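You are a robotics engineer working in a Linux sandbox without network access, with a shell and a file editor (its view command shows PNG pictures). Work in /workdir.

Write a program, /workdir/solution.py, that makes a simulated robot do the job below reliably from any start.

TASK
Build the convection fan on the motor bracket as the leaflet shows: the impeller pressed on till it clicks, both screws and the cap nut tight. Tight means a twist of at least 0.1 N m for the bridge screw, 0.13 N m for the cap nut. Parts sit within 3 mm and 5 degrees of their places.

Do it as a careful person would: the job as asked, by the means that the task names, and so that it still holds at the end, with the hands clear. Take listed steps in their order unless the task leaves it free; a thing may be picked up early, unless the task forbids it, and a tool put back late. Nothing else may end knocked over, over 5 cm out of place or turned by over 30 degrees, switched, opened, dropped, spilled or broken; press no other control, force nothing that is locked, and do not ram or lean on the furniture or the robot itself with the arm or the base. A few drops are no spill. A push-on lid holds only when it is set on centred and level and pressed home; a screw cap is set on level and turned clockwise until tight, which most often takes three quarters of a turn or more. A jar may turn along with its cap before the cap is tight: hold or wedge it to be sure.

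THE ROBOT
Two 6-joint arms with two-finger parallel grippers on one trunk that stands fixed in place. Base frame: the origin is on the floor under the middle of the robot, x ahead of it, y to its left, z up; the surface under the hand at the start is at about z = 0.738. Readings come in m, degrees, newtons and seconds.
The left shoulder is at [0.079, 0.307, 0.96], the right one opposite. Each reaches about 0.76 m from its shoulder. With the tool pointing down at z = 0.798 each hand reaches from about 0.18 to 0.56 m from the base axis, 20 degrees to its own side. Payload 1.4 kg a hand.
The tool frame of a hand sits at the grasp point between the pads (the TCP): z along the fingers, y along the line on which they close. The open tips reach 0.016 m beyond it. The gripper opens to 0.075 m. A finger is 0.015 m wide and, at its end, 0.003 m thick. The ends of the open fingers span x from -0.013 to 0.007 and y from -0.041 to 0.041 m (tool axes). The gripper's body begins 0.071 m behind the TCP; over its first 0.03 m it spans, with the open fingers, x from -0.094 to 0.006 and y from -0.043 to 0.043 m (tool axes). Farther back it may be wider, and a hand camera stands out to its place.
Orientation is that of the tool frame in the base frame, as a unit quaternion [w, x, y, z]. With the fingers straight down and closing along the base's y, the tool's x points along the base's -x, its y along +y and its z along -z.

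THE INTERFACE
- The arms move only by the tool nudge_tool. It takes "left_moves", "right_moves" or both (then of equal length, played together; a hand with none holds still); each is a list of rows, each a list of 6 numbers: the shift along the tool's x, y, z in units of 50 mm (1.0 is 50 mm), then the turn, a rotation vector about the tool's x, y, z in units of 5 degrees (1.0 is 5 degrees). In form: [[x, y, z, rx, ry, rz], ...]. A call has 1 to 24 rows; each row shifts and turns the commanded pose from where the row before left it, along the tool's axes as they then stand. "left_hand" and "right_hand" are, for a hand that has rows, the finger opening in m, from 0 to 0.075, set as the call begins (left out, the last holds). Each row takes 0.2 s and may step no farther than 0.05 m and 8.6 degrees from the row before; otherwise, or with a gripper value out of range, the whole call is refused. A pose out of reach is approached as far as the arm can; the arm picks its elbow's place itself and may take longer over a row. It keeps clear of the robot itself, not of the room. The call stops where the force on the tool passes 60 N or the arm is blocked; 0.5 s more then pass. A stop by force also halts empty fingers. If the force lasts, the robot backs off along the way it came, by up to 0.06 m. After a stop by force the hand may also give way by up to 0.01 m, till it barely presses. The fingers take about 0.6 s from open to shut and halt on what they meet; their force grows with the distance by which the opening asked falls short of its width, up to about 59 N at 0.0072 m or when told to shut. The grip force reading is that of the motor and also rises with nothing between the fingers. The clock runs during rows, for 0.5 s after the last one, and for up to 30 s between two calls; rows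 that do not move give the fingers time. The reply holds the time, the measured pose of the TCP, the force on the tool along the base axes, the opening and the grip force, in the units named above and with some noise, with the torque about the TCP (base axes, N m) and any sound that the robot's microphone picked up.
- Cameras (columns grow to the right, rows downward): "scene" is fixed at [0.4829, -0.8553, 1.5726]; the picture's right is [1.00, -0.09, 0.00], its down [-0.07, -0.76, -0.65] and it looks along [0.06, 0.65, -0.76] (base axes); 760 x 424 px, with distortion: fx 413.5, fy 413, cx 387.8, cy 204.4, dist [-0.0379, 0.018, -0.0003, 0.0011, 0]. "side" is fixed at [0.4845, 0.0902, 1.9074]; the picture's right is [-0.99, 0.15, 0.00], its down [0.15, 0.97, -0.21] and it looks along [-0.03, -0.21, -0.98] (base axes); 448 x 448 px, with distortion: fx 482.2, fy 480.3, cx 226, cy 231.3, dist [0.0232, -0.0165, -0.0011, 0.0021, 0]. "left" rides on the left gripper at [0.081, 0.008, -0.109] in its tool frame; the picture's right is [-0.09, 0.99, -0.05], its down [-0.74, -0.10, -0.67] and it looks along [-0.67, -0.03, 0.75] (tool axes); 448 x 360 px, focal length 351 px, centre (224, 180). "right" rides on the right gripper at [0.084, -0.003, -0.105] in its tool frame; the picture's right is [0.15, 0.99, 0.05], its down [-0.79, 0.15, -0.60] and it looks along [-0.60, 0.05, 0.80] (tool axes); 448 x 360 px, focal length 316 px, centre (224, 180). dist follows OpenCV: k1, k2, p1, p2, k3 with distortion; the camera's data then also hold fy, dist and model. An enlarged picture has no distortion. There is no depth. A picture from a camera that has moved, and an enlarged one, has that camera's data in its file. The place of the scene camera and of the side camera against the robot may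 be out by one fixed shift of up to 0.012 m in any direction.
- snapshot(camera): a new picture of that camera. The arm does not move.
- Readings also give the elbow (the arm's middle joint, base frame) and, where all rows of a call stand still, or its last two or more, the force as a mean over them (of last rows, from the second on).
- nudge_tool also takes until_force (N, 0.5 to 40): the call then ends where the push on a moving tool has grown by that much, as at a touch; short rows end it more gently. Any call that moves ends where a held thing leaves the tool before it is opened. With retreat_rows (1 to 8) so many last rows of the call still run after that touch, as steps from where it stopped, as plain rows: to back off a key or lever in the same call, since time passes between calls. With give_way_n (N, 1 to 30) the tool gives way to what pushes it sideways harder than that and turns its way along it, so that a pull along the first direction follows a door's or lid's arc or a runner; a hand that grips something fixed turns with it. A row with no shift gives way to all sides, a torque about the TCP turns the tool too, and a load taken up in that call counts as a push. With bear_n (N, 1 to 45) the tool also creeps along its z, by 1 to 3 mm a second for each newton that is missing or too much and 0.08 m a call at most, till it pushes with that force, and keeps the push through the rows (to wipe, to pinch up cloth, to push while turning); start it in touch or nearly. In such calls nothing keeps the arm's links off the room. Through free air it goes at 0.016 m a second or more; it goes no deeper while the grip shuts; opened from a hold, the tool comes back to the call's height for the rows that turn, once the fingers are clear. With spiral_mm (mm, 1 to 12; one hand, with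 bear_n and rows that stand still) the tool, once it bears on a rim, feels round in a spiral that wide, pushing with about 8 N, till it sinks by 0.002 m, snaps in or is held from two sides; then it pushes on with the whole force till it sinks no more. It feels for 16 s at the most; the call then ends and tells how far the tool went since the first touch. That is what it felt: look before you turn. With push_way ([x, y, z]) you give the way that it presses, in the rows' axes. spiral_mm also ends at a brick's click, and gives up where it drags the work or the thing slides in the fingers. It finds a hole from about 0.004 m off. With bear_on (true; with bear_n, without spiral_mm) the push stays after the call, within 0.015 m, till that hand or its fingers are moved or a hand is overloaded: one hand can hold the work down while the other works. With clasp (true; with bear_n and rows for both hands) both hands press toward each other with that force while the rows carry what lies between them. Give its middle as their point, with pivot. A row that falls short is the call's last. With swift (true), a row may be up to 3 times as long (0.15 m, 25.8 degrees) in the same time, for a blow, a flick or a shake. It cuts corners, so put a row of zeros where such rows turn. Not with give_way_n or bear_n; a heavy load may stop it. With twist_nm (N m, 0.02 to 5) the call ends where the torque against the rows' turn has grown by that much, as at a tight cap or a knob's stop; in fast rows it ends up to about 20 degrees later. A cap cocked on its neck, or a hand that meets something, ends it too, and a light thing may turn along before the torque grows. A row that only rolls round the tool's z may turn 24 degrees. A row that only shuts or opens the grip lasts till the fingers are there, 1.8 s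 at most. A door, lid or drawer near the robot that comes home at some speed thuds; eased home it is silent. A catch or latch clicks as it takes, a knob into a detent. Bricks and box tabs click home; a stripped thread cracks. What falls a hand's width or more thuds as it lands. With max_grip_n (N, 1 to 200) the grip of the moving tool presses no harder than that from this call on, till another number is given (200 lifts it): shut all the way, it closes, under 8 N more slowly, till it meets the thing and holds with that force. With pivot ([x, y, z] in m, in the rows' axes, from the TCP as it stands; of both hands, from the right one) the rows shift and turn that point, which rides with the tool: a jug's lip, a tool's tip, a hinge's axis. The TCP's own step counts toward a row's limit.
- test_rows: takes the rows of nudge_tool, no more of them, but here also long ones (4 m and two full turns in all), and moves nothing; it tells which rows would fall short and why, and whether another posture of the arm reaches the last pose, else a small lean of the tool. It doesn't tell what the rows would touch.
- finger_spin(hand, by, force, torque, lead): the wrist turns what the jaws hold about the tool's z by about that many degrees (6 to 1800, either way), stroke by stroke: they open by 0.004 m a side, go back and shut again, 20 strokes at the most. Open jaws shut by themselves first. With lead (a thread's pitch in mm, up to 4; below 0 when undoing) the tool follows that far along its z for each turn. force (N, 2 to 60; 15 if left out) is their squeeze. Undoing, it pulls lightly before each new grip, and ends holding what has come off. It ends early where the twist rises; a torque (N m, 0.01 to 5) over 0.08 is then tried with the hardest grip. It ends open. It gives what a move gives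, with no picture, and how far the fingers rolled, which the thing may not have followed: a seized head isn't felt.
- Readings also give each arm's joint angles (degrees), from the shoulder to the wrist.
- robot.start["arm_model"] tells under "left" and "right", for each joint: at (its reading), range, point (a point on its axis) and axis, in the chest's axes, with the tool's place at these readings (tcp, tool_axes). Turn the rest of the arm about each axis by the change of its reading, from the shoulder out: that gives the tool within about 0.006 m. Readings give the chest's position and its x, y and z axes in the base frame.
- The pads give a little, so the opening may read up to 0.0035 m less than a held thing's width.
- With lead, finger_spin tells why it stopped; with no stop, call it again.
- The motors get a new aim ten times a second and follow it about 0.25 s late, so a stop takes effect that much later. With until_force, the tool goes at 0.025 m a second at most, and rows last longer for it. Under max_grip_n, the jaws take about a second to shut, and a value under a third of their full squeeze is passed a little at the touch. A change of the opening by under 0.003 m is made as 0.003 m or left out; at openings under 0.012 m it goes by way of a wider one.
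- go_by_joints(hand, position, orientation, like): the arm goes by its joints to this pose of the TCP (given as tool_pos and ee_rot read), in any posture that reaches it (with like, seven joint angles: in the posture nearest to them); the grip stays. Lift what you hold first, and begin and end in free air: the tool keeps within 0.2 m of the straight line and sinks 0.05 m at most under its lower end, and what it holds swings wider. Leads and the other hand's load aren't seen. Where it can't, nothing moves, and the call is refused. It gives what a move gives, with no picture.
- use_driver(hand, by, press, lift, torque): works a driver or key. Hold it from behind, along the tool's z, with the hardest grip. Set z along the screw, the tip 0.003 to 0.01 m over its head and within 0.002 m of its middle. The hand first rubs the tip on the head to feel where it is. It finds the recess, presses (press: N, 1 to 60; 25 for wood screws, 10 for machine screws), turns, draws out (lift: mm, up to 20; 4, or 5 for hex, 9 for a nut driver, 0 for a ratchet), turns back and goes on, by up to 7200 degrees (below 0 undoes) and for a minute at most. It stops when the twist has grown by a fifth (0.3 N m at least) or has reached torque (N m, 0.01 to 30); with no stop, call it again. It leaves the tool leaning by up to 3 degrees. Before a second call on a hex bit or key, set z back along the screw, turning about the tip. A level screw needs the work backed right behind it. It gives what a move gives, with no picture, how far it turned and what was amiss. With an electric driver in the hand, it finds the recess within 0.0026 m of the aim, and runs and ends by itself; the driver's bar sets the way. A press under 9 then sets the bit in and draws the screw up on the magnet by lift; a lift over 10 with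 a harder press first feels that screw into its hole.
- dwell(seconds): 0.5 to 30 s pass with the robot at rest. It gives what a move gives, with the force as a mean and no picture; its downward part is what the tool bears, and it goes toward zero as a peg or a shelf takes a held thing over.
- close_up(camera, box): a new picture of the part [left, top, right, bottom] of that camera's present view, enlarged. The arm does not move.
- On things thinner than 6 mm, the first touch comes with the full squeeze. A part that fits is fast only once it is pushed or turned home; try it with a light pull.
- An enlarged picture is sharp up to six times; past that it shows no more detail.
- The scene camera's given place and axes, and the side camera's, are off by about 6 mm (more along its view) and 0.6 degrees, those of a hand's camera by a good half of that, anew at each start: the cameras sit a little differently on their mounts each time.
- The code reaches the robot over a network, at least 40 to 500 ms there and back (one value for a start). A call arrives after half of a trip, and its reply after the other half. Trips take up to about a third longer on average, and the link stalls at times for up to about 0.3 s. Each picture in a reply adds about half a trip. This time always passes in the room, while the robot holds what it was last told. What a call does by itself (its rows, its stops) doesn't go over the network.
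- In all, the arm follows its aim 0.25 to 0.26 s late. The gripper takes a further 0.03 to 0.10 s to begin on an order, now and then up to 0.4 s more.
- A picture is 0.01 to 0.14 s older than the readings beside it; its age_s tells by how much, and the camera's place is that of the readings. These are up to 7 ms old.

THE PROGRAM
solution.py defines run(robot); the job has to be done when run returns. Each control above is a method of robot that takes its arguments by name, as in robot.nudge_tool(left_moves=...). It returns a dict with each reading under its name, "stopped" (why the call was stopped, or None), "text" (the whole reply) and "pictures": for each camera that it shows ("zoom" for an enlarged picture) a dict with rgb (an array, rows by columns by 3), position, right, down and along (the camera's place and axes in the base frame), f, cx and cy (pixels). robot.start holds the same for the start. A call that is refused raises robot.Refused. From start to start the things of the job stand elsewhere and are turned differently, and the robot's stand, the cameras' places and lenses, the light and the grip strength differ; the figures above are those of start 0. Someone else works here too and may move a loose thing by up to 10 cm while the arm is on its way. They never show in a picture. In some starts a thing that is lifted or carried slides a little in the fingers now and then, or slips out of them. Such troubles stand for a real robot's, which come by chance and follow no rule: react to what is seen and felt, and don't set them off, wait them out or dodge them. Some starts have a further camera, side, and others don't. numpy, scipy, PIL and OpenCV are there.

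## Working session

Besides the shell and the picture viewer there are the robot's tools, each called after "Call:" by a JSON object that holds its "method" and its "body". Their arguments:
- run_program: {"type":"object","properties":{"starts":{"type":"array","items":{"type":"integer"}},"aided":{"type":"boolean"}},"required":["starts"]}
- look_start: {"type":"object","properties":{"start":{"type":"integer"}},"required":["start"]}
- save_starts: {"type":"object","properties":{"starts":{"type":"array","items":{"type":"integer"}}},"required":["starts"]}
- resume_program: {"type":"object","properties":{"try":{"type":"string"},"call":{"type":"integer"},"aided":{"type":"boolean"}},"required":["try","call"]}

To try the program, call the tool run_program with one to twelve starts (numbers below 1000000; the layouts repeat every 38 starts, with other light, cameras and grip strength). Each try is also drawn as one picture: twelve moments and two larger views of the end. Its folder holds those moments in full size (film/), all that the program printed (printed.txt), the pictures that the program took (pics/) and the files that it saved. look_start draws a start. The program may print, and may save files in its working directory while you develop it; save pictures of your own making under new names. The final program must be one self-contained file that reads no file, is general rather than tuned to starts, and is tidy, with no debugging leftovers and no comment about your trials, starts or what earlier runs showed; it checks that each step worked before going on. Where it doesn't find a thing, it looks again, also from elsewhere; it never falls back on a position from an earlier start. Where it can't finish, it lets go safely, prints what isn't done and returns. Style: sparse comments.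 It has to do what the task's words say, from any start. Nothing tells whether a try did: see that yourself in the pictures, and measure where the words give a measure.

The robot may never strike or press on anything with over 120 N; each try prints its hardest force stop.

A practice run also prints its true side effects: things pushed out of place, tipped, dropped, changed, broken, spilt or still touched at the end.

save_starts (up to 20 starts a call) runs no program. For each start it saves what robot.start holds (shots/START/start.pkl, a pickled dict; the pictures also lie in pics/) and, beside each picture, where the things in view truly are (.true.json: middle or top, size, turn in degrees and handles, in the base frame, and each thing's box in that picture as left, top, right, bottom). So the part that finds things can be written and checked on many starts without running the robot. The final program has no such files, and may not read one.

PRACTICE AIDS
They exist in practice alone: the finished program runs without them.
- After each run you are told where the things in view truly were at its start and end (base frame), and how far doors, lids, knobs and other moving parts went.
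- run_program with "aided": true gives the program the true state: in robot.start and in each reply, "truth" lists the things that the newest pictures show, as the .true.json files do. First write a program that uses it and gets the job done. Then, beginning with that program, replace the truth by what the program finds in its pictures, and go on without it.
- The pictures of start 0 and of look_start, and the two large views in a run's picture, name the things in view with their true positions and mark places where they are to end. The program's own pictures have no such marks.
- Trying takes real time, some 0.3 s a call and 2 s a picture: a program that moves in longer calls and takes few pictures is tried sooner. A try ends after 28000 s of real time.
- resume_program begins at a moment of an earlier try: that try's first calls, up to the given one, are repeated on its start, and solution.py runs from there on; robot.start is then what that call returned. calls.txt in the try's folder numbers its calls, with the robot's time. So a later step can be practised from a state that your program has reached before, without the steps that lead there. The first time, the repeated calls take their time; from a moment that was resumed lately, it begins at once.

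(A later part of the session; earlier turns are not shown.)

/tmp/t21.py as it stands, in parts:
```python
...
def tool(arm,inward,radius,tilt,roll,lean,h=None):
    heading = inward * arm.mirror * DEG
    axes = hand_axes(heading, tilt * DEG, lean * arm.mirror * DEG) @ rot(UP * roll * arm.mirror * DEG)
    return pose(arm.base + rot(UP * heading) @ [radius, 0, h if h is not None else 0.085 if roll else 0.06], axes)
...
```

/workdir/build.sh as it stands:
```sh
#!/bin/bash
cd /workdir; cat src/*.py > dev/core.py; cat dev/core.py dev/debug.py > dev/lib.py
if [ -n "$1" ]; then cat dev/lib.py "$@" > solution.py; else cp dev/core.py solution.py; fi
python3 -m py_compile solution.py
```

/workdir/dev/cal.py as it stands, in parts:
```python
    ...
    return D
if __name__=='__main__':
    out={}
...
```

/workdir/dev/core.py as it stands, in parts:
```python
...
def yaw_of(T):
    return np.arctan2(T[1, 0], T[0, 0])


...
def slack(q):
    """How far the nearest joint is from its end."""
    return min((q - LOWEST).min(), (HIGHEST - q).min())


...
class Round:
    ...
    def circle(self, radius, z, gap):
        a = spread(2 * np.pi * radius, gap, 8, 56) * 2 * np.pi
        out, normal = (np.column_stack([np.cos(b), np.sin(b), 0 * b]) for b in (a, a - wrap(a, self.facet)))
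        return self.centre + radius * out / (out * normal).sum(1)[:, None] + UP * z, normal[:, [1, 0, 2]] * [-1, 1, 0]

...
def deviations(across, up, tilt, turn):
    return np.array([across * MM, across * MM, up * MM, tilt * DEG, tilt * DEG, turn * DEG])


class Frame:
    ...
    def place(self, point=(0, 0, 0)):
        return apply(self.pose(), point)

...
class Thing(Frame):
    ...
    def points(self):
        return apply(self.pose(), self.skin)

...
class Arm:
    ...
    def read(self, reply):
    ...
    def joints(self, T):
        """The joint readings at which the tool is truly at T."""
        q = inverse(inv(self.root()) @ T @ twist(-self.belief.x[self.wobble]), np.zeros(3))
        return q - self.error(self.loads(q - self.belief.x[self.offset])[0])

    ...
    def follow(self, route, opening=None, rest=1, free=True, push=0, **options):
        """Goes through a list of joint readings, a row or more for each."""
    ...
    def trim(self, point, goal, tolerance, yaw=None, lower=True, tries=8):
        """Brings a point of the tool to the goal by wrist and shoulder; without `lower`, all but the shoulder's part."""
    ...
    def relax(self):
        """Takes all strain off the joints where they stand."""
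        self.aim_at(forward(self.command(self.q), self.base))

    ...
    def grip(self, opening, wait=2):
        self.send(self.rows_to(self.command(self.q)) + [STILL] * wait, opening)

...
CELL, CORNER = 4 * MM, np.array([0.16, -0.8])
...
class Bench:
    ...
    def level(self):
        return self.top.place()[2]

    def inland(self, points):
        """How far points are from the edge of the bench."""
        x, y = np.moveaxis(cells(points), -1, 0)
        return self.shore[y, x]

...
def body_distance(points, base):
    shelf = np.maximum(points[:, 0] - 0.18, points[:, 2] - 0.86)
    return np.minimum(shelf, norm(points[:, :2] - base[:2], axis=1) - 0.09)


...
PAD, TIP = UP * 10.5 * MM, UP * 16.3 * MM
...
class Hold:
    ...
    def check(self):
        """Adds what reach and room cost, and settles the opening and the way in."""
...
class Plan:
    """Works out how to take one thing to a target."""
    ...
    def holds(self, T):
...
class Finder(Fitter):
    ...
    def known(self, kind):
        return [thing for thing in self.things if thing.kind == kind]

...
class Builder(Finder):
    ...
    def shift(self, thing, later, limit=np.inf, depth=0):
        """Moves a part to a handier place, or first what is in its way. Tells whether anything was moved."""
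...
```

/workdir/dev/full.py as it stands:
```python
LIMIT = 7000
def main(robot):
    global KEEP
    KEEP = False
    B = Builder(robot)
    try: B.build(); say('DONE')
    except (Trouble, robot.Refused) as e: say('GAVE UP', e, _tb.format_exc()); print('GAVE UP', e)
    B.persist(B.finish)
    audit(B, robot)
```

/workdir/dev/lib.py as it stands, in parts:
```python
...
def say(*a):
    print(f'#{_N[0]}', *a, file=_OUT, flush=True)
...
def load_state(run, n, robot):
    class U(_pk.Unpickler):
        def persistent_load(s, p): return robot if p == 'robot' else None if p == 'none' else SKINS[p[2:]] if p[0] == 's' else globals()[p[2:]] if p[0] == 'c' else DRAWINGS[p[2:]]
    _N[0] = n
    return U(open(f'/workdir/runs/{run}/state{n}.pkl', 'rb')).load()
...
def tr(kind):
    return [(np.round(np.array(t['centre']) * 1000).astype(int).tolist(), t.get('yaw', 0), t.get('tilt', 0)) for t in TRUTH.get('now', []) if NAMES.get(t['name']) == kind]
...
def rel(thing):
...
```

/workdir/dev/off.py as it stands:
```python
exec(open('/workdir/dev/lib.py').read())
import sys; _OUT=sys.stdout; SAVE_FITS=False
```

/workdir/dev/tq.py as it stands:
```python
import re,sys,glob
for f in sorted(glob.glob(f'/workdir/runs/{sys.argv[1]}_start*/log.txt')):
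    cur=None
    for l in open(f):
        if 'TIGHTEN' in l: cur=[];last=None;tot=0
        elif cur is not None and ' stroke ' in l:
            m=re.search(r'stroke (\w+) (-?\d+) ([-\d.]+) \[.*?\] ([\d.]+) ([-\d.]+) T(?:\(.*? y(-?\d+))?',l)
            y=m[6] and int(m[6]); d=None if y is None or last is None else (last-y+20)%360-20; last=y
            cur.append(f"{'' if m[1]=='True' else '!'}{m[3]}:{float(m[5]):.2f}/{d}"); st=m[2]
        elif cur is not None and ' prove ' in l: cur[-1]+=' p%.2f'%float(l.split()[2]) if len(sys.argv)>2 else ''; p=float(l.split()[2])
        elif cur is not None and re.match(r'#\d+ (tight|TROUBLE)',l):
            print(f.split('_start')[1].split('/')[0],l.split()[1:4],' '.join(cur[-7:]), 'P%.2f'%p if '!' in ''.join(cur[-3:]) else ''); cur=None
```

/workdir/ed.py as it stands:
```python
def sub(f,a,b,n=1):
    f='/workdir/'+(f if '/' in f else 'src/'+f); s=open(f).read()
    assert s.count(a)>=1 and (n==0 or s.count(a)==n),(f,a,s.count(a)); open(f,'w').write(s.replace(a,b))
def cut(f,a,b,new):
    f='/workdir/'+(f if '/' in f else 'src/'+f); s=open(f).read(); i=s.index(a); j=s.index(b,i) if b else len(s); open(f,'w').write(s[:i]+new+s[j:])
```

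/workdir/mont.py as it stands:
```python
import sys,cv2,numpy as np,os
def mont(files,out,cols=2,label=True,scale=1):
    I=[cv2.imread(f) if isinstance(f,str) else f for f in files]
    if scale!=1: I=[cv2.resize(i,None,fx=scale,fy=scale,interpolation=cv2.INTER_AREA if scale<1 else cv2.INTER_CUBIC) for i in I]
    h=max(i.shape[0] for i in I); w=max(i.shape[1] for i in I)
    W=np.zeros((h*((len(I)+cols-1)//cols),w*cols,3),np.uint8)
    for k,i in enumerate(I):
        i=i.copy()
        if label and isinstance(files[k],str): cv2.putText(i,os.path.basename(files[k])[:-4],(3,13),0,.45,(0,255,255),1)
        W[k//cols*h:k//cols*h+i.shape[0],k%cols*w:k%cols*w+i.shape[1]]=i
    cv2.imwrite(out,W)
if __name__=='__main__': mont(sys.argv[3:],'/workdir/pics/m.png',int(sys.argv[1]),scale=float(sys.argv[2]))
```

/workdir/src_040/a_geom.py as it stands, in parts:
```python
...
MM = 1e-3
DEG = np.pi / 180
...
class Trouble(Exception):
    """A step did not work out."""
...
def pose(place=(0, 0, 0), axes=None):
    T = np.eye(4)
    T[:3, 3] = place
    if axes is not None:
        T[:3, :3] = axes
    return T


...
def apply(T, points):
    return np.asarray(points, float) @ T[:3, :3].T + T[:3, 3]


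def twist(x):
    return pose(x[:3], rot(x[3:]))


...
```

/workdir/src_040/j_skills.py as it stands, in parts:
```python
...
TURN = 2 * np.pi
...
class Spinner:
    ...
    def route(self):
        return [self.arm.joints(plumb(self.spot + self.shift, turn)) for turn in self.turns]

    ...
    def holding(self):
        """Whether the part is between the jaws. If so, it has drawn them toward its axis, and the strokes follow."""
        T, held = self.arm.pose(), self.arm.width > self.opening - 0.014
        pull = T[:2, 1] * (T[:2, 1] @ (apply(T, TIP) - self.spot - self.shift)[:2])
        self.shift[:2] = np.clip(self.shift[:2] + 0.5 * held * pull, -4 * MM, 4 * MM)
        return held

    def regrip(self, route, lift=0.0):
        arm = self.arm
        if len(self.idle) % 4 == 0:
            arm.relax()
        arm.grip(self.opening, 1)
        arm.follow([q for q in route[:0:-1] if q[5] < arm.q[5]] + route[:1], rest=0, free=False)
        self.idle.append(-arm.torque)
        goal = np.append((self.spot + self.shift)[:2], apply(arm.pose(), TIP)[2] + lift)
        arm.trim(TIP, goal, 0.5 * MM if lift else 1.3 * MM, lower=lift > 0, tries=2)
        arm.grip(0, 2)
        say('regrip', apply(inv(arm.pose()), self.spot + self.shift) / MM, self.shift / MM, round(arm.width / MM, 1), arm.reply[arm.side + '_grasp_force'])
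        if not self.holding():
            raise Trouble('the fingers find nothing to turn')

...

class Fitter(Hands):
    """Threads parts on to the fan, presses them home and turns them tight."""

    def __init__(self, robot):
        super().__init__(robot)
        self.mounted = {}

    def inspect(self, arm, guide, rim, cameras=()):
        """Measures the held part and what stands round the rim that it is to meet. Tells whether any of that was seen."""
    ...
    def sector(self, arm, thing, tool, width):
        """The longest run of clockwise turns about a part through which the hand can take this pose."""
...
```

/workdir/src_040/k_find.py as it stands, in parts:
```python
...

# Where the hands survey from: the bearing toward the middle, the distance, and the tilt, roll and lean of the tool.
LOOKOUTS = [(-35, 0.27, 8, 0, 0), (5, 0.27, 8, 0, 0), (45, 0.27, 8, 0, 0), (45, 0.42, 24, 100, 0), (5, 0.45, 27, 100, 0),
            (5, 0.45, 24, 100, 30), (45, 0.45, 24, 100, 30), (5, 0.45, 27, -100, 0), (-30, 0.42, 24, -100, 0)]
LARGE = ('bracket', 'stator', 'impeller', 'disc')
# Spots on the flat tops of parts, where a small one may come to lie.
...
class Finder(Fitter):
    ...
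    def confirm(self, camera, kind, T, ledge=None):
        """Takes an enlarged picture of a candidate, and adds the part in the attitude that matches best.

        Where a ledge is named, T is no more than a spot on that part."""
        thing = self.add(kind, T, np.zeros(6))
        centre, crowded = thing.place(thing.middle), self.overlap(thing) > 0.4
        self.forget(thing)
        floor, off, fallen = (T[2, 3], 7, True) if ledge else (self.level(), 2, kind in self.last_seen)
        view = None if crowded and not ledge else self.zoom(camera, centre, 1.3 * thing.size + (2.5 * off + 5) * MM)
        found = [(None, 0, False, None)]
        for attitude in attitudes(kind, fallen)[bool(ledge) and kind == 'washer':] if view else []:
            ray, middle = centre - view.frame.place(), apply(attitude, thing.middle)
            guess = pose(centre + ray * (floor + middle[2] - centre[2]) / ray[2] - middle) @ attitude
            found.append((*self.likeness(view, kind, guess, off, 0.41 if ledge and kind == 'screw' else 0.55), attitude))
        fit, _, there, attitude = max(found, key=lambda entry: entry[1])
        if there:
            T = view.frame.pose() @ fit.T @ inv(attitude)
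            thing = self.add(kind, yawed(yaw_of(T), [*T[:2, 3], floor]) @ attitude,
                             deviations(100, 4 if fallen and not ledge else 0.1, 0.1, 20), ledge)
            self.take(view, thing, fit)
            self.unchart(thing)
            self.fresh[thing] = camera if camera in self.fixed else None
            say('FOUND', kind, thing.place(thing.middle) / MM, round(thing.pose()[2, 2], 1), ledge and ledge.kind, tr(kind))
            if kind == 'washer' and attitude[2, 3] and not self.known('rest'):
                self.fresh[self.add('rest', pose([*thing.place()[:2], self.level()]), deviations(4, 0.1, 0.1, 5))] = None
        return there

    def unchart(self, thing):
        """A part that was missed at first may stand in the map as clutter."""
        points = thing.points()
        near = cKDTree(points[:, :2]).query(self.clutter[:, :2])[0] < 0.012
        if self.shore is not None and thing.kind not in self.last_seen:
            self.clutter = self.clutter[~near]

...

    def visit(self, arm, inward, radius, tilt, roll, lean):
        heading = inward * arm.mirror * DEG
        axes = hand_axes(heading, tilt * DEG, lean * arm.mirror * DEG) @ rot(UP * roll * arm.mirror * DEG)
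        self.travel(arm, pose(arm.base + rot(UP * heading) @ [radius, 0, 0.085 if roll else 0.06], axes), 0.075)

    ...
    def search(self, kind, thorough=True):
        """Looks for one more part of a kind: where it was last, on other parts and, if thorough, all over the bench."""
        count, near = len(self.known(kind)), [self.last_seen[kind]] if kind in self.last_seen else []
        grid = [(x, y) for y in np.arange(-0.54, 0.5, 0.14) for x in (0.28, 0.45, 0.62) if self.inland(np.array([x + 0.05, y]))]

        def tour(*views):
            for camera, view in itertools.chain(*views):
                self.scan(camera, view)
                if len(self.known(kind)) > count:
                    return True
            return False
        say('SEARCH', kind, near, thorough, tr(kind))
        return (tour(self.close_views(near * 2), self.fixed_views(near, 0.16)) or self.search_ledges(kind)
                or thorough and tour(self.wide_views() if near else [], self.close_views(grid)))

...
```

```bash
cd /workdir && cat src/i_plan.py; sed -n 1,68p src/c_parts.py
```

```text
# ---------------------------------------------------------------- planning

PAD, TIP = UP * 10.5 * MM, UP * 16.3 * MM
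TILTS = np.array([-32, -25, -18, -9, 0, 8, 16, 24, 32, 39, 45, 50, 53, 56]) * DEG
TURNS = np.arange(24) * 15 * DEG
RELEASE = 7 * MM
HOPELESS = 14.0


def upright(T):
    return T[2, 2] > 0.9


def tips(T, width):
    """The height of the lowest corner of the fingertips."""
    return apply(T, [(x, side * (width / 2 + 2.7 * MM), TIP[2]) for x in (-5.1 * MM, 6 * MM) for side in (1, -1)])[:, 2].min()


def closing_ways(kind, T):
    """The styles of grip for a part at T, each with a bearing along which the jaws close."""
    if kind in KEYED:
        return [(style, bearing(T[:3, style.axis]) + style.turn + turn) for style in GRIPS[kind] for turn in TURNS[::12]]
    if kind == 'nut' and not upright(T):
        return list(itertools.product(GRIPS[kind], bearing(T[:3, 1]) + TURNS[::12]))
    if abs(T[2, 2]) > 0.9:
        return list(itertools.product(GRIPS[kind], yaw_of(T) + TURNS[::{'disc': 4, 'nut': 2}.get(kind, 1)]))
    length = SKINS[kind][:, 2].max() / MM
    if kind == 'rotor':
        more = [style._replace(lean=lean * DEG, cost=style.cost + 0.5) for style in GRIPS[kind][:2] for lean in (-28, 28)]
    else:
        more = [Style(0, length / 2, length, 0, 1.5, axis=2)]
    ways = [(style, bearing(T[:3, 2]) + turn) for style in GRIPS[kind] + more for turn in TURNS[6 * (style.axis != 2)::12]]
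    return ways + [(ASLANT, way + turn) for _, way in ways for turn in (-30 * DEG, 30 * DEG) if kind == 'screw']


class Hold:
    """One way for an arm to take a thing that stands at T."""

    def __init__(self, space, thing, T, style, way, tilt):
        self.space, self.arm, self.thing, self.style, self.tilt = space, space.arm, thing, style, tilt
        self.spot, self.width = rot(UP * style.turn) @ [style.x, 0, style.z] * MM, style.width * MM
        pad = apply(T, self.spot)
        bottom = T[2, 3] + (style.floor * MM if upright(T) else (thing.skin @ T[2, :3]).min() - 1.3 * MM)
        self.tool = pose(pad, rot(T[:3, 2] * style.lean) @ hand_axes(way - np.pi / 2, tilt)) @ pose(-PAD)
        self.tool[2, 3] += max(0, bottom + 2.5 * MM - tips(self.tool, self.width))
        self.floor, self.grip = tips(self.tool, self.width) - 0.8 * MM, inv(T) @ self.tool
        self.key = (self.arm.side, style, tilt, *self.grip[2, :3].round(1),
                    round(wrap(way - yaw_of(T) + 1), 2) * (SYMMETRY.get(thing.kind, 0) > 3))
        self.cost = style.cost + 0.5 * (tilt / (45 * DEG)) ** 2
        self.checked, self.room, self.opening, self.back = False, 0, None, None
        self.blind, self.tries = style == ASLANT, 0

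    def check(self):
        """Adds what reach and room cost, and settles the opening and the way in."""
        if not self.checked:
            self.checked = True
            q = self.arm.joints(self.tool)
            self.cost += awkwardness(q)
            if self.cost < np.inf:
                self.room = min(self.clearance(), self.space.link_room(q))
                self.cost += tightness(self.room)
            if self.cost < np.inf and not self.in_sight(0.025):
                self.cost += 1.5
        return self.cost

    def in_sight(self, distance):
        middle = apply(self.tool @ inv(self.grip), self.thing.middle)
        return self.thing.size > 0.025 or self.space.sight(pose(self.back * distance) @ self.tool, middle)

    def clearance(self):
        own = apply(inv(self.grip), self.thing.skin)
        wide = own[(abs(own[:, 1]) > self.width / 2 + 1.5 * MM) & (apply(self.tool, own)[:, 2] > self.floor)]
        room = min(self.space.hand_room(self.tool, self.width, self.floor), self.arm.distance(own, 0)[1].min() + 2 * MM)
        if room < MM:
            return room
        points = np.vstack([wide, self.space.near(self.tool, self.floor)])
        gaps = np.array([2.5, 4, 6, 9]) * MM
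        rooms = np.minimum.accumulate([self.arm.distance(points, self.width + 2 * gap)[0].min(initial=FAR) for gap in gaps])
        best = np.minimum(rooms, gaps).argmax()
        self.opening = self.width + 2 * gaps[best]
        ways = []
        for back in (-self.tool[:3, 2], (UP - self.tool[:3, 2]) / 2, UP):
            if slack(self.arm.joints(pose(back * 0.045) @ self.tool)) > DEG:
                ways.append((min(self.space.hand_room(pose(back * d) @ self.tool, self.opening, self.floor)
                                 for d in (0.008, 0.018, 0.03, 0.045)), back))
                if ways[-1][0] > min(rooms[best], 6 * MM):
                    break
        way_room, self.back = max(ways, key=lambda way: way[0], default=(0, None))
        return min(room, rooms[best], gaps[best] + MM, way_room)


class Target:
    """Poses at any of which a thing is to end, coming down from `rise` above; it may be let go `short` of them."""

    def __init__(self, poses, rise=0.03, easy_tilt=np.pi, short=0.0):
        self.poses, self.rise, self.easy_tilt, self.short, self.costs = poses, rise, easy_tilt, short, {}

    def best(self, space, grip, width, leeway=0.0):
        """The cost, the pose and the height of release that suit a thing held in this way."""
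        tilt = (angle_between((self.poses[0] @ grip)[:3, 2], -UP) / self.easy_tilt) ** 2
        best, options = (np.inf, None, 0), []

        def cramp(room):
            return tightness(room + leeway * MM, 4 * MM) + 70 * max(0.012 - room, 0)
        for T in self.poses if tilt < HOPELESS and abs((self.poses[0] @ grip)[2, 1]) < 0.6 else []:
            cost = awkwardness(space.arm.joints(pose(UP * self.rise) @ T @ grip), leeway)
            if cost < np.inf:
                options.append(((cost + awkwardness(space.arm.joints(T @ grip), leeway)) / 2 + tilt, T))
        for cost, T in sorted(options, key=lambda option: option[0]):
            room = space.link_room(space.arm.joints(T @ grip))
            heights = [*np.arange(self.rise, self.short, -0.015), *np.linspace(self.short, 0, int(self.short / 0.003) + 1)]
            for height in heights:
                if cost + cramp(room) >= best[0]:
                    break
                tool = pose(UP * height) @ T @ grip
                floor = tips(tool, width) + MM
                room = min(room, space.hand_room(tool, width, floor), space.hand_room(tool, width + RELEASE, floor))
                total = cost + cramp(room) + 100 * height
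                if height <= self.short and total < best[0]:
                    best = total, T, height
        return best

    def cost(self, hold):
        if hold.key not in self.costs:
            self.costs[hold.key] = self.best(hold.space, hold.grip, hold.width)[0]
        return self.costs[hold.key]


class Plan:
    """Works out how to take one thing to a target."""

    def __init__(self, bench, thing, target, without=(), extra=()):
        self.bench, self.thing, self.target = bench, thing, target
        self.spaces = {arm: Space(bench, arm, (thing, *without), extra) for arm in bench.arms}

    def holds(self, T):
        holds = []
        for arm, space in self.spaces.items():
            reach = norm((apply(T, self.thing.middle) - arm.base)[:2])
            for (style, way), tilt in itertools.product(closing_ways(self.thing.kind, T), TILTS):
                roll = wrap(way - np.pi / 2 - bearing(T[:3, 3] - arm.base))
                if abs(roll) < 125 * DEG and reach < 0.57 + (0.3 * np.sin(tilt) - 0.04) * np.cos(roll) + 0.2 * abs(style.lean):
                    hold = Hold(space, self.thing, T, style, way, tilt)
                    hold.cost += 0.1 * roll ** 2 + 2 * sum(
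                        norm(untwist(inv(tool) @ hold.tool) / deviations(20, 20, 25, 25)) < 1 for tool in self.bench.failed)
                    holds.append(hold)
        return holds

    def direct(self, T, limit=np.inf):
        """The cheapest hold that takes the thing from T to the target, with its cost."""
        best = None
        onward = [(hold, self.target.cost(hold)) for hold in self.holds(T) if hold.cost < limit and not hold.blind]
        for hold, cost in sorted(onward, key=lambda pair: pair[0].cost + pair[1]):
            if hold.cost + cost + 0.15 >= limit:
                break
            if hold.check() + cost < limit:
                best, limit = hold, hold.cost + cost
        return (limit, best) if best else (np.inf, None)

    def some_holds(self):
        """A few good and unlike holds for the thing as it stands."""
        chosen = []
        for hold in sorted(self.holds(self.thing.pose()), key=Hold.check):
            like = [other for other in chosen if other.arm is hold.arm]
            if hold.cost < np.inf and len(like) < 6 and all(
                    norm(untwist(inv(other.tool) @ hold.tool)[3:]) > (22 if upright(self.thing.pose()) else 12) * DEG
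                    for other in like):
                chosen.append(hold)
        return chosen

    def resting(self):
        """The attitudes in which the thing may be laid down."""
        T, kind = self.thing.pose(), self.thing.kind
        if kind == 'screw' and T[2, 2] < -0.9:
            return [pose(UP * 0.011, rot([0, 112 * DEG, 0]))]  # from there it topples on to its side
        if kind in LYING and (kind == 'screw' or T[2, 2] < 0.7):
            return [np.eye(4)] * (kind in (*RINGS, 'nut')) + [LYING[kind]]
        return [np.eye(4)]

    def spots(self, later, builder):
        """Free places on the bench, the handiest first, each with a cost."""
        grid = np.array(list(itertools.product(np.arange(0.24, 0.68, 0.01), np.arange(-0.6, 0.6, 0.01))))
        radius = norm((self.thing.skin - self.thing.middle) @ self.resting()[-1][:2, :3].T, axis=1).max()
        room = cKDTree(np.vstack([plan.spaces[builder].points[:, :2] for plan in (self, later)])).query(grid)[0] - radius
        edge = self.bench.inland(grid) - radius
        cost = (15 * np.maximum(abs(norm(grid - builder.base[:2], axis=1) - 0.37) - 0.06, 0)
                + 50 * np.maximum(0.04 - room, 0) + 30 * np.maximum(0.04 - edge, 0)
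                + norm(grid - self.thing.place()[:2], axis=1))
        cost[(room < 0.008) | (edge < 0.003)] = np.inf
        while cost.min() < np.inf:
            k = cost.argmin()
            yield cost[k], np.append(grid[k], self.bench.level())
            cost[norm(grid - grid[k], axis=1) < 0.035] = np.inf

    def halfway(self, holds, later, builder, limit=np.inf):
        """The cheapest hold and resting pose from which a later plan gets the thing on, with the whole cost."""
        best, tried = (limit, None, None), 0
        for spot_cost, spot in itertools.islice(self.spots(later, builder), 200 if holds else 0):
            if tried >= (8 if best[0] < HOPELESS else 25) or spot_cost + holds[0].cost > best[0]:
                break
            reached = False
            for attitude in self.resting():
                centred = pose(-apply(attitude, self.thing.middle) * [1, 1, 0]) @ attitude
                poses = [yawed(turn, spot) @ centred for turn in TURNS]
                alike = SYMMETRY.get(self.thing.kind, 0) < 3 and upright(attitude)
                for group in [poses] if alike else [[T] for T in poses[::2]]:
                    down = Target(group)
                    cost, hold = min(((hold.cost + down.cost(hold) + spot_cost, hold) for hold in holds),
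                                     key=lambda pair: pair[0])
                    reached |= cost < np.inf
                    T = down.best(hold.space, hold.grip, hold.width)[1] if cost < best[0] else None
                    if T is not None:
                        cost += min(later.direct(T, best[0] - cost)[0], HOPELESS + 3 * spot_cost)
                        if cost < best[0]:
                            best = cost, hold, T
            tried += reached
        return best

# ---------------------------------------------------------------- part drawings

DRAWINGS = {
    'bracket': [Box((-79.7, 79.7), (-54.8, 54.8), (4, 7), 'grey'), patch((25, 75.2), (-48.5, -39.4), 7),
                Round(10.95, (7, 18), 'brass', bore=4.2), Round(3.95, (7, 33.8), 'brass', -55),
                Round(4.35, (7, 58), 'steel', 26, 2.55), Round(4.35, (7, 58), 'steel', -26, 2.55)],
    'rotor': [Round(4, (0.7, 16), 'steel'), Round(15, (15.9, 34), 'steel'), Round(14, 35), Round(4, (35, 64.2), 'steel'),
              Round(3, (65, 107.4), 'steel'), Round(2.9, (107.2, 117.2), 'steel'), Round(2, 118.7)],
    'long spacer': [Round(8, (0, 16), 'blue', bore=5.1)],
    'stator': [Box((-36, 36), (-27, 27), (0, 20), 'black'), Round(16.1, 20), Round(4.85, 20, x=26),
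               Round(4.85, 20, x=-26), Box((39, 66), (-17, 17), (2, 27), 'copper'),
               Box((36, 64), (19, 27), (0, 20), 'black'), Box((36, 64), (-27, -19), (0, 20), 'black'),
               Box((37.7, 68), (17, 19), (0, 29)), Box((37.7, 68), (-19, -17), (0, 29))],
    'short spacer': [Round(8, (0, 12), 'brass', bore=5.1)],
    'bush': [Round(8, (0, 10.5), 'white', bore=4.4)],
    'bridge': [Box((-37, 37), (-11, 11), (0, 9), 'grey'), Round(8.95, 9, 'brass', bore=4.15),
               Round(3.15, 9, x=26), Round(3.15, 9, x=-26)],
    'screw': [Round(2.9, (1.5, 12.2), 'steel'), Round(2, 0), Round(5.5, (12.2, 15.4), 'steel'), Round(4.45, 16.4)],
    'disc': [Round(27, (0, 1.5), 'white'), Round(8, (1.5, 12), 'white', bore=3.25)] + vanes(6, (14, 25.9), 0.62, (1.5, 11), 'white'),
    'collar': [Round(8, (0, 12), 'black', bore=3.3)],
    'impeller': [Round(68, (0, 2), 'black'), Round(11.9, (2, 15), 'black', bore=3.1)] + vanes(8, (42, 67.3), 0.5, (2, 18), 'black'),
    'washer': [Round(11, (0, 4), 'red', bore=3.3)],
    'nut': [Round(13, (0, 12), 'brass', flats=12), Round(3.1, 0)],
    'rest': [Box((-19.3, 19.3), (-19.3, 19.3), (0, 4)), Box((-19.3, 19.3), (-5.8, 5.8), (4, 12))],
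}
SKINS = {kind: np.vstack([shape.skin(5 * MM) for shape in shapes if shape.solid]) for kind, shapes in DRAWINGS.items()}
BORE = DRAWINGS['stator'][1]
SKINS['stator'] = np.vstack([SKINS['stator'][norm(SKINS['stator'][:, :2], axis=1) > BORE.radius],
                             BORE.circle(BORE.radius, BORE.high, 3 * MM)[0]])
SYMMETRY = {'bracket': 360 * DEG, 'stator': 360 * DEG, 'bridge': 180 * DEG, 'rest': 180 * DEG, 'disc': 60 * DEG,
            'impeller': 45 * DEG, 'nut': 30 * DEG}
PARTS = Counter({'bracket': 1, 'impeller': 1, 'stator': 1, 'disc': 1, 'bridge': 1, 'rotor': 1, 'nut': 1, 'washer': 1,
                 'long spacer': 2, 'short spacer': 2, 'bush': 1, 'collar': 1, 'screw': 2})
RINGS = ('long spacer', 'short spacer', 'bush', 'collar')
KEYED, SPINNING = ('stator', 'bridge'), ('disc', 'impeller', 'nut')
LYING = {kind: pose(UP * z * MM, rot([0, tilt * DEG, 0]))
         for kind, z, tilt in [('screw', 2.45, 76), ('rotor', 15, 90), ('nut', 13, 90), *((ring, 8, 90) for ring in RINGS)]}
WEIGHTS = {'bracket': 6.0, 'stator': 4.0, 'rotor': 1.3, 'impeller': 1.0, 'bridge': 0.4, 'nut': 0.3}

# A style of grip: x and z of the point between the pads, the width, the floor under the tips, a cost, the part's
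# axis that the jaws close along (if they do), a turn of all this about z, and how far the hand leans round z.
Style = namedtuple('Style', 'x z width floor cost axis turn lean', defaults=(0, 0, None, 0, 0))
GRIPS = {'bracket': [Style(0, 13, 22, 7), Style(26, 40, 9, 7, 1), Style(-26, 40, 9, 7, 1)],
         'rotor': [Style(0, 53, 8), Style(0, 85, 6, 0, 1), Style(0, 25, 30, 0, 2)],
         'stator': [Style(16, 13, 54, axis=1), Style(-25, 19, 22, 0, 4, 0),
                    *(Style(-29.5, 19, 31, 0, 4.5, 0, turn * DEG) for turn in (-36.9, 36.9))],
         'bridge': [Style(x, 5, 22, 0, abs(x) / 28, 1) for x in (0, 14, -14, 28, -28)],
         'long spacer': [Style(0, 11, 16)], 'short spacer': [Style(0, 7, 16)], 'bush': [Style(0, 6, 16)],
         'collar': [Style(0, 7, 16)], 'screw': [Style(0, 13.8, 11)], 'disc': [Style(0, 7, 52, 0.5)],
         'impeller': [Style(0, 9, 24, 2)], 'washer': [Style(0, 2, 22, -3), Style(0, 2, 22, -1.5, 1)], 'nut': [Style(0, 7, 26.3)]}
ASLANT = Style(0, 11, 13, 0, 5)  # a screw taken anyhow, to be laid down elsewhere

# A finger by height: z, the x of its back edge, its thickness.
FINGER = ((16.3, -5.1, 2.7), (1, -18.6, 5.4), (-11.1, -26.3, 7.55), (-29, -37.6, 14.85), (-44, -52, 21), (-68, -92, 24))
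FRONT = 6


def finger_lines(width):
    half = width / MM / 2
    return [path(*[(back, side * half, z) for z, back, _ in FINGER[3::-1]], (FRONT, side * half, FINGER[0][0]),
                 *[(FRONT, side * (half + thick), z) for z, _, thick in FINGER[:5]]) for side in (1, -1)]


FINGER_HULLS = [Hull([(x, y, z) for z, back, thick in rows for x in (FRONT, back) for y in (0, thick)])
                for rows in (FINGER[:3], FINGER[2:5], FINGER[4:])]
HAND_HULLS = [Box((-94, 6), (-45, 45), (-92, -68)), Box((-92, -14), (-30, 30), (-200, -92))]
```

```bash
cd /workdir && python3 - <<'E'
exec(open('/workdir/ed.py').read())
f='k_find.py'
cut(f,"# Where the hands survey from","LARGE = (",'''# Where the hands survey from: the bearing toward the middle, the distance, the height, and the tilt, roll and lean of the tool.
LOOKOUTS = [(-35, 270, 60, 8, 0, 0), (5, 270, 60, 8, 0, 0), (45, 270, 60, 8, 0, 0), (25, 240, 20, 0, 100, 0),
            (45, 420, 85, 24, 100, 0), (5, 450, 85, 27, 100, 0), (5, 450, 85, 24, 100, 30), (45, 450, 85, 24, 100, 30),
            (5, 450, 85, 27, -100, 0), (-30, 420, 85, 24, -100, 0), (-45, 240, 20, 0, -100, 0)]
''')
sub(f,"def visit(self, arm, inward, radius, tilt, roll, lean):","def visit(self, arm, inward, radius, height, tilt, roll, lean):")
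sub(f,"@ [radius, 0, 0.085 if roll else 0.06], axes)","@ [radius, 0, height] * MM, axes)")
sub(f,"            self.unchart(thing)\n","")
sub(f,"deviations(4, 0.1, 0.1, 5))] = None\n","deviations(4, 0.1, 0.1, 5))] = None\n            self.unchart(self.things[-1])\n")
sub(f,"""        grid = [(x, y) for y in np.arange(-0.54, 0.5, 0.14) for x in (0.28, 0.45, 0.62) if self.inland(np.array([x + 0.05, y]))]
""","""        grid = np.array([(x, y) for y in np.arange(-0.54, 0.5, 0.14) for x in (0.28, 0.45, 0.62)])
        grid = grid[self.inland(grid + [0.05, 0]) > 0] + np.random.default_rng(len(self.eyes)).uniform(-1, 1, 2) * [0.03, 0.07]
""")
f='j_skills.py'
cut(f,"    def regrip(self, route","class Fitter",'''    def regrip(self, route):
        arm = self.arm
        if len(self.idle) % 4 == 0:
            arm.relax()
        arm.grip(self.opening, 1)
        arm.follow([q for q in route[:0:-1] if q[5] < arm.q[5]] + route[:1], rest=0, free=False)
        self.idle.append(-arm.torque)
        arm.trim(TIP, np.append((self.spot + self.shift)[:2], apply(arm.pose(), TIP)[2]), 1.3 * MM, lower=False, tries=2)
        arm.grip(0, 2)
        say('regrip', apply(inv(arm.pose()), self.spot + self.shift) / MM, self.shift / MM, round(arm.width / MM, 1), arm.reply[arm.side + '_grasp_force'])
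        if not self.holding():
            raise Trouble('the fingers find nothing to turn')

    def stroke(self, **stop):
        """Turns once through the sector. Tells whether the twist ended it early."""
        arm, start = self.arm, self.arm.q[5]
        ended = arm.follow(self.route(), rest=0, free=False, **stop)
        self.seat.turned += arm.q[5] - start
        say('stroke', ended, round((arm.q[5] - start) / DEG), round(self.seat.turned / TURN, 2), (apply(arm.pose(), TIP) - self.spot) / MM, round(arm.width / MM, 1), arm.torque, rel(self.seat.part), tr('rotor')[:1] and tr('rotor')[0][1], tr('bracket'))
        return self.holding() and not ended

    def drive_screw(self):
        """Turns until the twist has been ample for some strokes. Tells whether it was felt; the fingers may slip early."""
        seat, work, felt = self.seat, 0, False
        last = max(6.2 * TURN, seat.turned + TURN)
        while work < 0.33 and seat.turned < last and len(self.idle) < 80:
            self.regrip(self.route())
            before = seat.turned
            self.stroke()
            work = max(work + (seat.turned - before) * (min(self.twist(), 0.19) - 0.06), 0) * (seat.turned > 4.7 * TURN)
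            self.shift[2] = np.clip(self.shift[2] - 0.5 * (apply(self.arm.pose(), TIP) - self.spot)[2], -2 * MM, 2 * MM)
            felt |= work > 0.08
        return felt

    def drive_nut(self):
        """Turns until the twist stops the hand, and then tries in small steps whether the nut stands an ample twist."""
        last, firm = max(8 * TURN, self.seat.turned + 1.5 * TURN), 0
        while firm < 2 and self.seat.turned < last and len(self.idle) < 60:
            self.regrip(self.route())
            if self.stroke(twist_nm=0.14 if self.seat.turned > 3.5 * TURN else 0.25):
                stops, twists = self.route()[max(len(self.turns) // 2 - 3, 0):][:7], []
                self.regrip(stops)
                for q in [q for pair in zip(stops, stops[1:]) for q in np.linspace(*pair, 3)[1:]]:
                    self.arm.follow([q], free=False)
                    twists.append(self.twist())
                    say('prove', twists[-1], rel(self.seat.part), tr('rotor')[:1] and tr('rotor')[0][1], tr('impeller'))
                    if twists[-1] > 0.21:
                        return True
                firm += np.mean(twists[-4:]) > 0.12
        return firm > 0


''')
E
sed -i "s/^    cur=None$/    cur=None; p=0/" dev/tq.py; python3 dev/tq.py 040 | cut -c1-200; sed -n 75,146p src/a_geom.py
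```

```text
12 ['tight', 'True', 'True'] !3.32:0.02/3 !3.33:0.01/5 3.55:0.06/85 !3.57:0.07/7 3.8:0.07/87 !3.81:0.02/5 !3.88:0.04/23 P0.00
12 ['tight', 'True', 'True'] !3.0:0.07/5 !3.14:0.06/54 !3.16:0.03/6 !3.17:0.03/6 !3.38:0.04/77 !3.39:0.02/7 !3.5:0.02/41 P0.00
12 ['tight', 'True', 'True'] 3.41:0.06/190 3.89:0.06/191 4.38:0.04/190 4.87:0.02/191 5.35:0.03/190 5.84:0.11/189 !5.92:0.04/31 P0.27
13 ['tight', 'True', 'True'] 3.5:0.07/103 3.76:0.09/101 4.03:0.11/104 4.31:0.06/103 4.57:0.05/101 4.84:0.16/101 5.1:0.26/71 
13 ['tight', 'True', 'True'] 4.18:0.10/70 4.37:0.09/70 4.55:0.02/71 4.74:0.10/70 !4.77:0.09/14 4.95:0.17/68 5.13:0.31/43 P0.00
13 ['tight', 'True', 'True'] 3.22:0.04/134 3.56:0.03/134 3.91:0.03/134 4.25:0.03/134 4.59:0.03/134 4.93:0.01/134 !5.14:-0.01/82 P0.24
16 ['tight', 'True', 'True'] 4.09:0.08/77 4.3:0.06/79 4.51:0.04/78 4.71:0.10/75 4.91:0.17/62 5.11:0.20/36 5.31:0.16/24 
16 ['tight', 'True', 'True'] 4.09:0.02/86 4.32:0.08/86 4.55:0.03/86 4.78:0.07/85 5.0:0.16/80 5.23:0.16/48 5.45:0.23/7 
16 ['tight', 'True', 'True'] 3.53:0.02/189 !3.57:0.05/14 !3.59:0.03/53 !3.6:0.01/50 4.09:0.04/234 4.58:0.07/187 !4.68:0.04/37 P0.30
19 ['tight', 'True', 'True'] 4.47:0.02/78 4.67:0.03/78 4.88:0.11/76 5.08:0.12/65 5.28:0.12/65 5.49:0.16/2 5.69:0.21/1 
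19 ['tight', 'True', 'True'] 3.96:0.04/92 4.2:0.08/94 4.45:0.08/95 4.7:0.06/95 4.94:0.06/92 5.19:0.24/86 5.43:0.21/41 
19 ['TROUBLE', 'the', 'fingers'] 3.71:0.05/140 4.07:0.02/142 4.44:0.04/142 4.8:0.05/142 5.17:0.05/144 !5.18:0.03/5 !5.52:-0.03/121 P0.06
19 ['tight', 'True', 'True'] !5.53:0.03/None P0.25
38 ['TROUBLE', 'the', 'right'] 2.88:0.04/81 3.09:0.03/77 3.29:0.07/80 3.5:0.07/80 3.7:0.08/78 3.91:0.07/79 4.11:0.04/81 
38 ['tight', 'True', 'True'] 4.47:0.05/47 4.59:0.09/46 4.71:0.14/44 4.83:0.16/44 4.95:0.17/45 5.07:0.29/21 5.19:0.29/40 
39 ['tight', 'True', 'True'] 3.82:0.06/86 4.04:-0.02/85 4.27:0.04/88 4.5:0.07/86 4.72:0.11/84 4.95:0.21/73 5.17:0.17/18 
39 ['tight', 'True', 'True'] 3.31:0.08/118 3.61:0.09/119 3.91:0.05/119 4.22:0.06/119 4.52:0.04/118 4.82:0.14/110 5.12:0.24/106 
48 ['tight', 'True', 'True'] 4.46:0.05/69 4.65:0.09/71 4.83:0.10/66 5.01:0.18/63 5.2:0.12/20 5.38:0.20/4 5.57:0.12/3 
48 ['tight', 'True', 'True'] 4.44:0.04/94 4.69:0.07/95 4.93:0.14/91 5.18:0.10/46 5.42:0.32/31 5.66:0.09/17 5.91:0.20/16 
48 ['tight', 'True', 'True'] 2.94:0.03/191 3.44:0.03/190 3.93:0.02/190 4.42:0.02/190 4.91:0.04/190 5.4:0.02/190 !5.69:0.00/103 P0.25
5 ['tight', 'True', 'False'] !2.27:0.03/5 !2.29:0.02/7 !2.31:0.01/6 2.53:-0.01/87 !2.55:0.02/5 !2.56:0.03/4 !2.64:0.07/31 P0.00
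5 ['tight', 'True', 'True'] !3.04:0.03/15 !3.06:0.04/5 !3.16:0.05/37 !3.16:0.02/2 !3.25:0.02/31 !3.26:0.01/3 !3.42:0.02/62 P0.00
5 ['tight', 'True', 'False'] !2.9:0.01/11 !2.9:0.04/3 !2.92:0.02/7 !2.93:0.04/4 !2.95:0.05/8 !3.03:0.03/32 !3.04:0.03/5 P0.00
5 ['tight', 'True', 'True'] !3.13:0.04/14 !3.14:0.06/6 !3.17:0.05/11 3.38:0.04/78 !3.38:0.00/3 !3.39:0.03/2 !3.4:-0.01/6 P0.00
5 ['tight', 'True', 'True'] 2.93:0.03/191 3.41:0.04/191 3.9:0.06/190 4.39:0.06/191 4.88:0.05/191 5.37:0.03/191 !5.85:0.00/188 P0.25
52 ['tight', 'True', 'True'] 3.3:0.09/120 3.6:0.04/115 3.9:0.08/117 4.2:0.06/117 4.5:0.12/117 4.79:0.19/115 5.09:0.29/63 
52 ['tight', 'True', 'True'] 4.09:0.11/78 4.3:0.03/79 4.5:0.08/76 4.71:0.09/80 4.91:0.18/76 5.12:0.16/75 5.32:0.23/2 
52 ['tight', 'True', 'True'] 2.63:0.06/191 3.11:0.04/190 3.6:0.01/191 4.1:0.06/191 4.58:0.01/190 5.08:0.02/191 !5.19:-0.05/43 P0.35
6 ['tight', 'True', 'False'] !2.18:0.05/30 !2.19:0.03/3 !2.2:0.02/3 !2.22:0.02/5 !2.25:0.02/9 !2.26:0.01/5 !2.35:0.09/31 P0.00
6 ['tight', 'True', 'True'] !3.06:-0.04/13 !3.07:0.01/4 !3.08:0.05/4 !3.15:0.03/26 3.42:0.03/103 !3.43:0.03/3 !3.44:0.06/5 P0.00
6 ['TROUBLE', 'the', 'screw'] !2.54:0.03/4 2.71:0.03/62 !2.72:-0.01/-7 2.88:0.07/62 !2.89:0.05/339 !2.9:0.04/6 !2.91:0.07/3 P0.00
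7 ['tight', 'True', 'True'] 3.75:0.06/94 4.0:0.06/93 4.25:0.07/94 4.5:0.06/94 4.75:0.14/88 5.0:0.18/77 5.25:0.29/45 
7 ['tight', 'True', 'True'] 3.92:0.01/79 4.12:0.09/78 4.33:0.06/78 4.53:0.07/76 4.74:0.12/79 4.94:0.20/60 5.14:0.22/31 
7 ['tight', 'True', 'True'] 2.96:0.06/191 3.45:0.04/189 3.94:0.05/190 4.43:0.03/190 4.93:0.04/189 5.42:0.05/189 !5.7:0.03/107 P0.26


def between(A, B, share):
    turn = untwist(inv(A) @ B)[3:]
    return pose(A[:3, 3] + share * (B[:3, 3] - A[:3, 3]), A[:3, :3] @ rot(turn * share))


def hand_axes(heading, tilt=0.0, lean=0.0):
    """Fingers down, then tilted toward the heading and leant to its side."""
    return rot(UP * heading) @ rot([lean, 0, 0]) @ rot([0, -tilt, 0]) @ np.diag([-1.0, 1.0, -1.0])


# ---------------------------------------------------------------- kinematics

JOINT_AXES = np.array([[0, 0, 1], [0, 1, 0], [0, 1, 0], [0, 1, 0], [0, 0, -1], [1, 0, 0]], float)
LINKS = np.array([[0.02, 0, 0], [0, 0, 0.264], [0.245, 0, 0.06], [0.074, 0, 0], [0, 0, 0], [0.1663, 0, -0.044]])
FLANGE = np.array([[0, 0, 1], [0, 1, 0], [-1, 0, 0]], float)
LOWEST = np.array([-100, -60, -63, -85, -84, -115]) * DEG
HIGHEST = np.array([100, 110, 80, 85, 84, 115]) * DEG


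def chain(q, base):
    """The joints' places and axes, and the tool's pose."""
    p, R, places, axes = base, np.eye(3), [], []
    for axis, link, angle in zip(JOINT_AXES, LINKS, q):
        places.append(p)
        axes.append(R @ axis)
        R = R @ rot(axis * angle)
        p = p + R @ link
    return np.array(places), np.array(axes), pose(p, R @ FLANGE)


def forward(q, base):
    return chain(q, base)[2]


def jacobian(q, base, point=(0, 0, 0)):
    places, axes, T = chain(q, base)
    return np.vstack([np.cross(axes, apply(T, point) - places).T, axes.T])


def inverse(T, base):
    R = T[:3, :3] @ FLANGE.T
    wrist = T[:3, 3] - R @ LINKS[5] - base
    q1 = bearing(wrist)
    M = rot(-UP * q1) @ R
    pitch, q5 = np.arctan2(-M[2, 0], M[0, 0]), -np.arcsin(np.clip(M[1, 0], -1, 1))
    q6 = np.arctan2(-M[1, 2], M[1, 1])
    r = np.hypot(wrist[0], wrist[1]) - LINKS[0, 0] - LINKS[3, 0] * np.cos(pitch)
    z = wrist[2] + LINKS[3, 0] * np.sin(pitch)
    a, b = LINKS[1, 2], np.hypot(LINKS[2, 0], LINKS[2, 2])
    bend = np.arccos(min(1.0, max(-1.0, (r * r + z * z - a * a - b * b) / (2 * a * b))))
    q2 = np.arctan2(r, z) - np.arctan2(b * np.sin(bend), a + b * np.cos(bend))
    q3 = bend - np.arctan2(LINKS[2, 0], LINKS[2, 2])
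    return np.array([q1, q2, q3, pitch - q2 - q3, q5, q6])


def slack(q):
    """How far the nearest joint is from its end."""
    return min((q - LOWEST).min(), (HIGHEST - q).min())


def lifted(q, height):
    """The joints with the tool that much higher, and tilted as little as the arm's reach allows."""
    T, axis = forward(q, np.zeros(3)), rot(UP * q[0])[:, 1]
    for tilt in sorted(np.arange(-30, 51, 1.5) * DEG, key=abs):
        higher = inverse(pose(T[:3, 3] + UP * height, rot(-axis * tilt) @ T[:3, :3]), np.zeros(3))
        if slack(higher) > min(slack(q), 2 * DEG) - 1e-6:
            return higher
    return q - np.eye(6)[1] * height / norm(T[:2, 3])
```

```bash
cd /workdir && ./build.sh dev/full.py && ls runs/040_start49/state*; cat > /tmp/t22.py <<'E'
exec(open('/workdir/dev/replay.py').read())
run='040_start49'
for n in (166,288,310):
    B=load_state(run,before(run,n),None)
    th=B.known('stator')[0]; print(n,th.place(),yaw_of(th.pose())/DEG,[ (t.kind,round(cKDTree(th.points()).query(t.points())[0].min(),3)) for t in B.things if norm(t.place()-th.place())<0.16], cKDTree(B.clutter).query(th.points())[0].min(), B.inland(th.points()).min())
    P=Plan(B,th,None); H=[h for h in P.holds(th.pose()) if h.arm.side=='left']
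    for h in sorted(H,key=lambda h:-slack(h.arm.joints(h.tool)))[:7]:
        h.check(); print(h.style.x,round(h.style.turn/DEG),round(h.tilt/DEG),(h.arm.joints(h.tool)/DEG).round(),round(h.room/MM,1),h.cost, round(body_distance(apply(h.tool,h.arm.corners),h.arm.base).min()/MM))
E
python3 /tmp/t22.py; ls runs/040_start49/film; python3 mont.py 2 1 runs/040_start49/pics/000_scene.png runs/040_start49/pics/000_side.png
```

```text
runs/040_start49/state121.pkl
runs/040_start49/state142.pkl
runs/040_start49/state163.pkl
runs/040_start49/state182.pkl
runs/040_start49/state192.pkl
runs/040_start49/state219.pkl
runs/040_start49/state229.pkl
runs/040_start49/state260.pkl
runs/040_start49/state270.pkl
runs/040_start49/state288.pkl
runs/040_start49/state300.pkl
runs/040_start49/state309.pkl
runs/040_start49/state314.pkl
166 [0.21 0.39 0.73] -55.57660455693863 [('stator', np.float64(0.0)), ('screw', np.float64(0.063))] 0.006762750491834045 0.0
-25 0 -25 [37. 36. 37. 41. -4.  8.] -7.3 inf 12
-29.5 -37 -25 [ 23.  35.  37.  39. -13.  28.] -11.4 inf 25
-29.5 37 -32 [55. 39. 38. 43.  6. -9.] -30.3 inf -30
-29.5 -37 -32 [ 21.  42.  31.  46. -15.  26.] -12.0 inf 29
-25 0 -32 [37. 42. 30. 48. -4.  7.] -5.9 inf 19
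-25 0 -18 [37. 29. 43. 34. -4.  8.] -7.5 inf 4
-29.5 -37 -18 [ 24.  29.  44.  32. -11.  31.] -5.2 inf 20
288 [0.22 0.45 0.73] -53.12732397627157 [('stator', np.float64(0.0))] 0.0018353109999713695 0.008
-29.5 -37 -18 [ 35.  35.  32.  37. -13.  39.] -5.8 inf 19
-25 0 -18 [46. 36. 30. 41. -5. 14.] -6.4 inf 15
-29.5 37 -18 [ 58.  33.  35.  38.   2. -10.] -31.1 inf -24
-29.5 -37 -25 [ 33.  40.  26.  44. -16.  36.] -8.5 inf 25
-25 0 -9 [46. 28. 39. 30. -4. 15.] -10.9 inf 5
-29.5 -37 -9 [38. 28. 40. 28. -8. 43.] -5.9 inf 9
-29.5 37 -25 [59. 40. 28. 45.  4. -8.] -21.7 inf -22
310 [0.24 0.44 0.73] -57.81624645586546 [('stator', np.float64(0.0))] 0.0016562205154440513 0.024
-29.5 -37 -18 [ 30.  35.  31.  37. -13.  39.] -7.4 inf 20
-29.5 37 -18 [ 53.  34.  34.  38.   2. -10.] -15.3 inf -7
-25 0 -18 [41. 37. 28. 41. -5. 14.] -8.7 inf 20
-25 0 -9 [42. 29. 38. 31. -4. 15.] -5.4 inf 10
-29.5 -37 -9 [33. 28. 39. 29. -8. 43.] -6.4 inf 10
-29.5 -37 -25 [ 28.  41.  25.  44. -16.  36.] -5.8 inf 25
-29.5 37 -25 [54. 40. 27. 46.  3. -8.] -11.2 inf -4
00_0s.png
01_22s.png
02_44s.png
03_76s.png
04_104s.png
05_133s.png
06_190s.png
07_252s.png
08_337s.png
09_469s.png
10_579s.png
11_672s.png
```

View /workdir/pics/m.png

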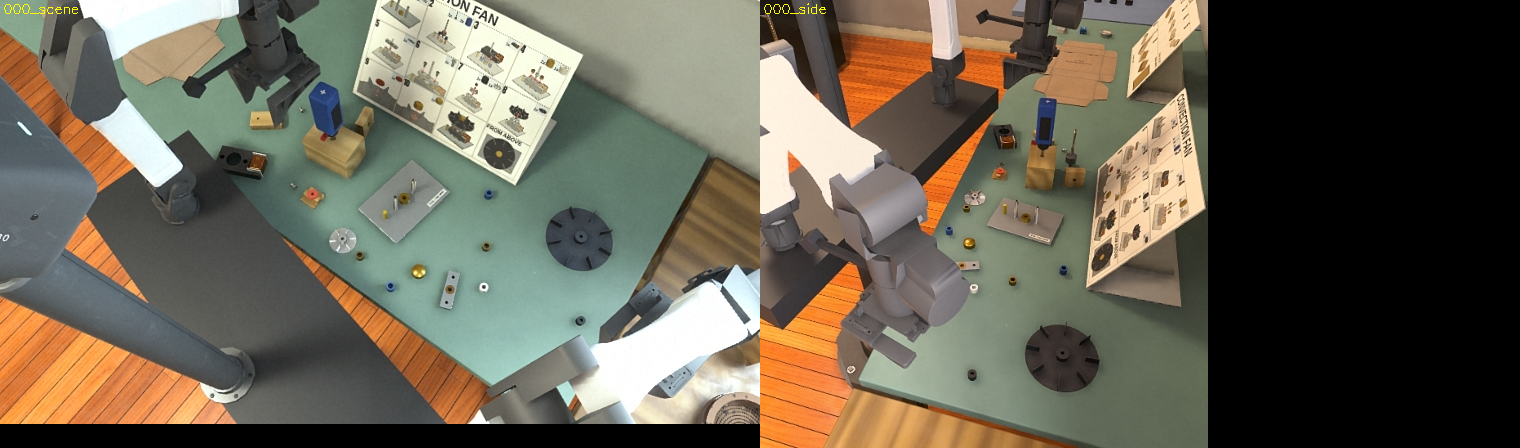

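```bash
cd /workdir && cat > dev/map.py <<'E'
exec(open('/workdir/dev/replay.py').read())
import sys
def drawmap(B,f):
    im=np.full((700,1400,3),255,np.uint8)
    px=lambda p:(int((0.7-p[1])*1000),int((0.85-p[0])*1000))
    for j,i in np.argwhere((B.shore>0)&(B.shore<0.005)): cv2.circle(im,px((CORNER[0]+i*CELL,CORNER[1]+j*CELL)),1,(0,160,0),-1)
    for p in B.clutter[np.argsort(B.clutter[:,2])]:
        c=cv2.applyColorMap(np.uint8([[min((p[2]-B.level())*1000,255)]]),cv2.COLORMAP_JET)[0,0].tolist(); cv2.circle(im,px(p),2,c,-1)
    for t in B.things:
        for p in t.points(): cv2.circle(im,px(p),1,(0,0,0),-1)
        cv2.putText(im,t.kind,px(t.place()),0,0.4,(255,0,255))
    for a in B.arms: cv2.circle(im,px(a.base),50,(0,0,0),1)
    cv2.imwrite(f,im)
if __name__=='__main__':
    run=sys.argv[1]; drawmap(load_state(run,before(run,int(sys.argv[2])),None),'/workdir/pics/m.png')
E
python3 dev/map.py 040_start49 288
```

```text
(no output)
```

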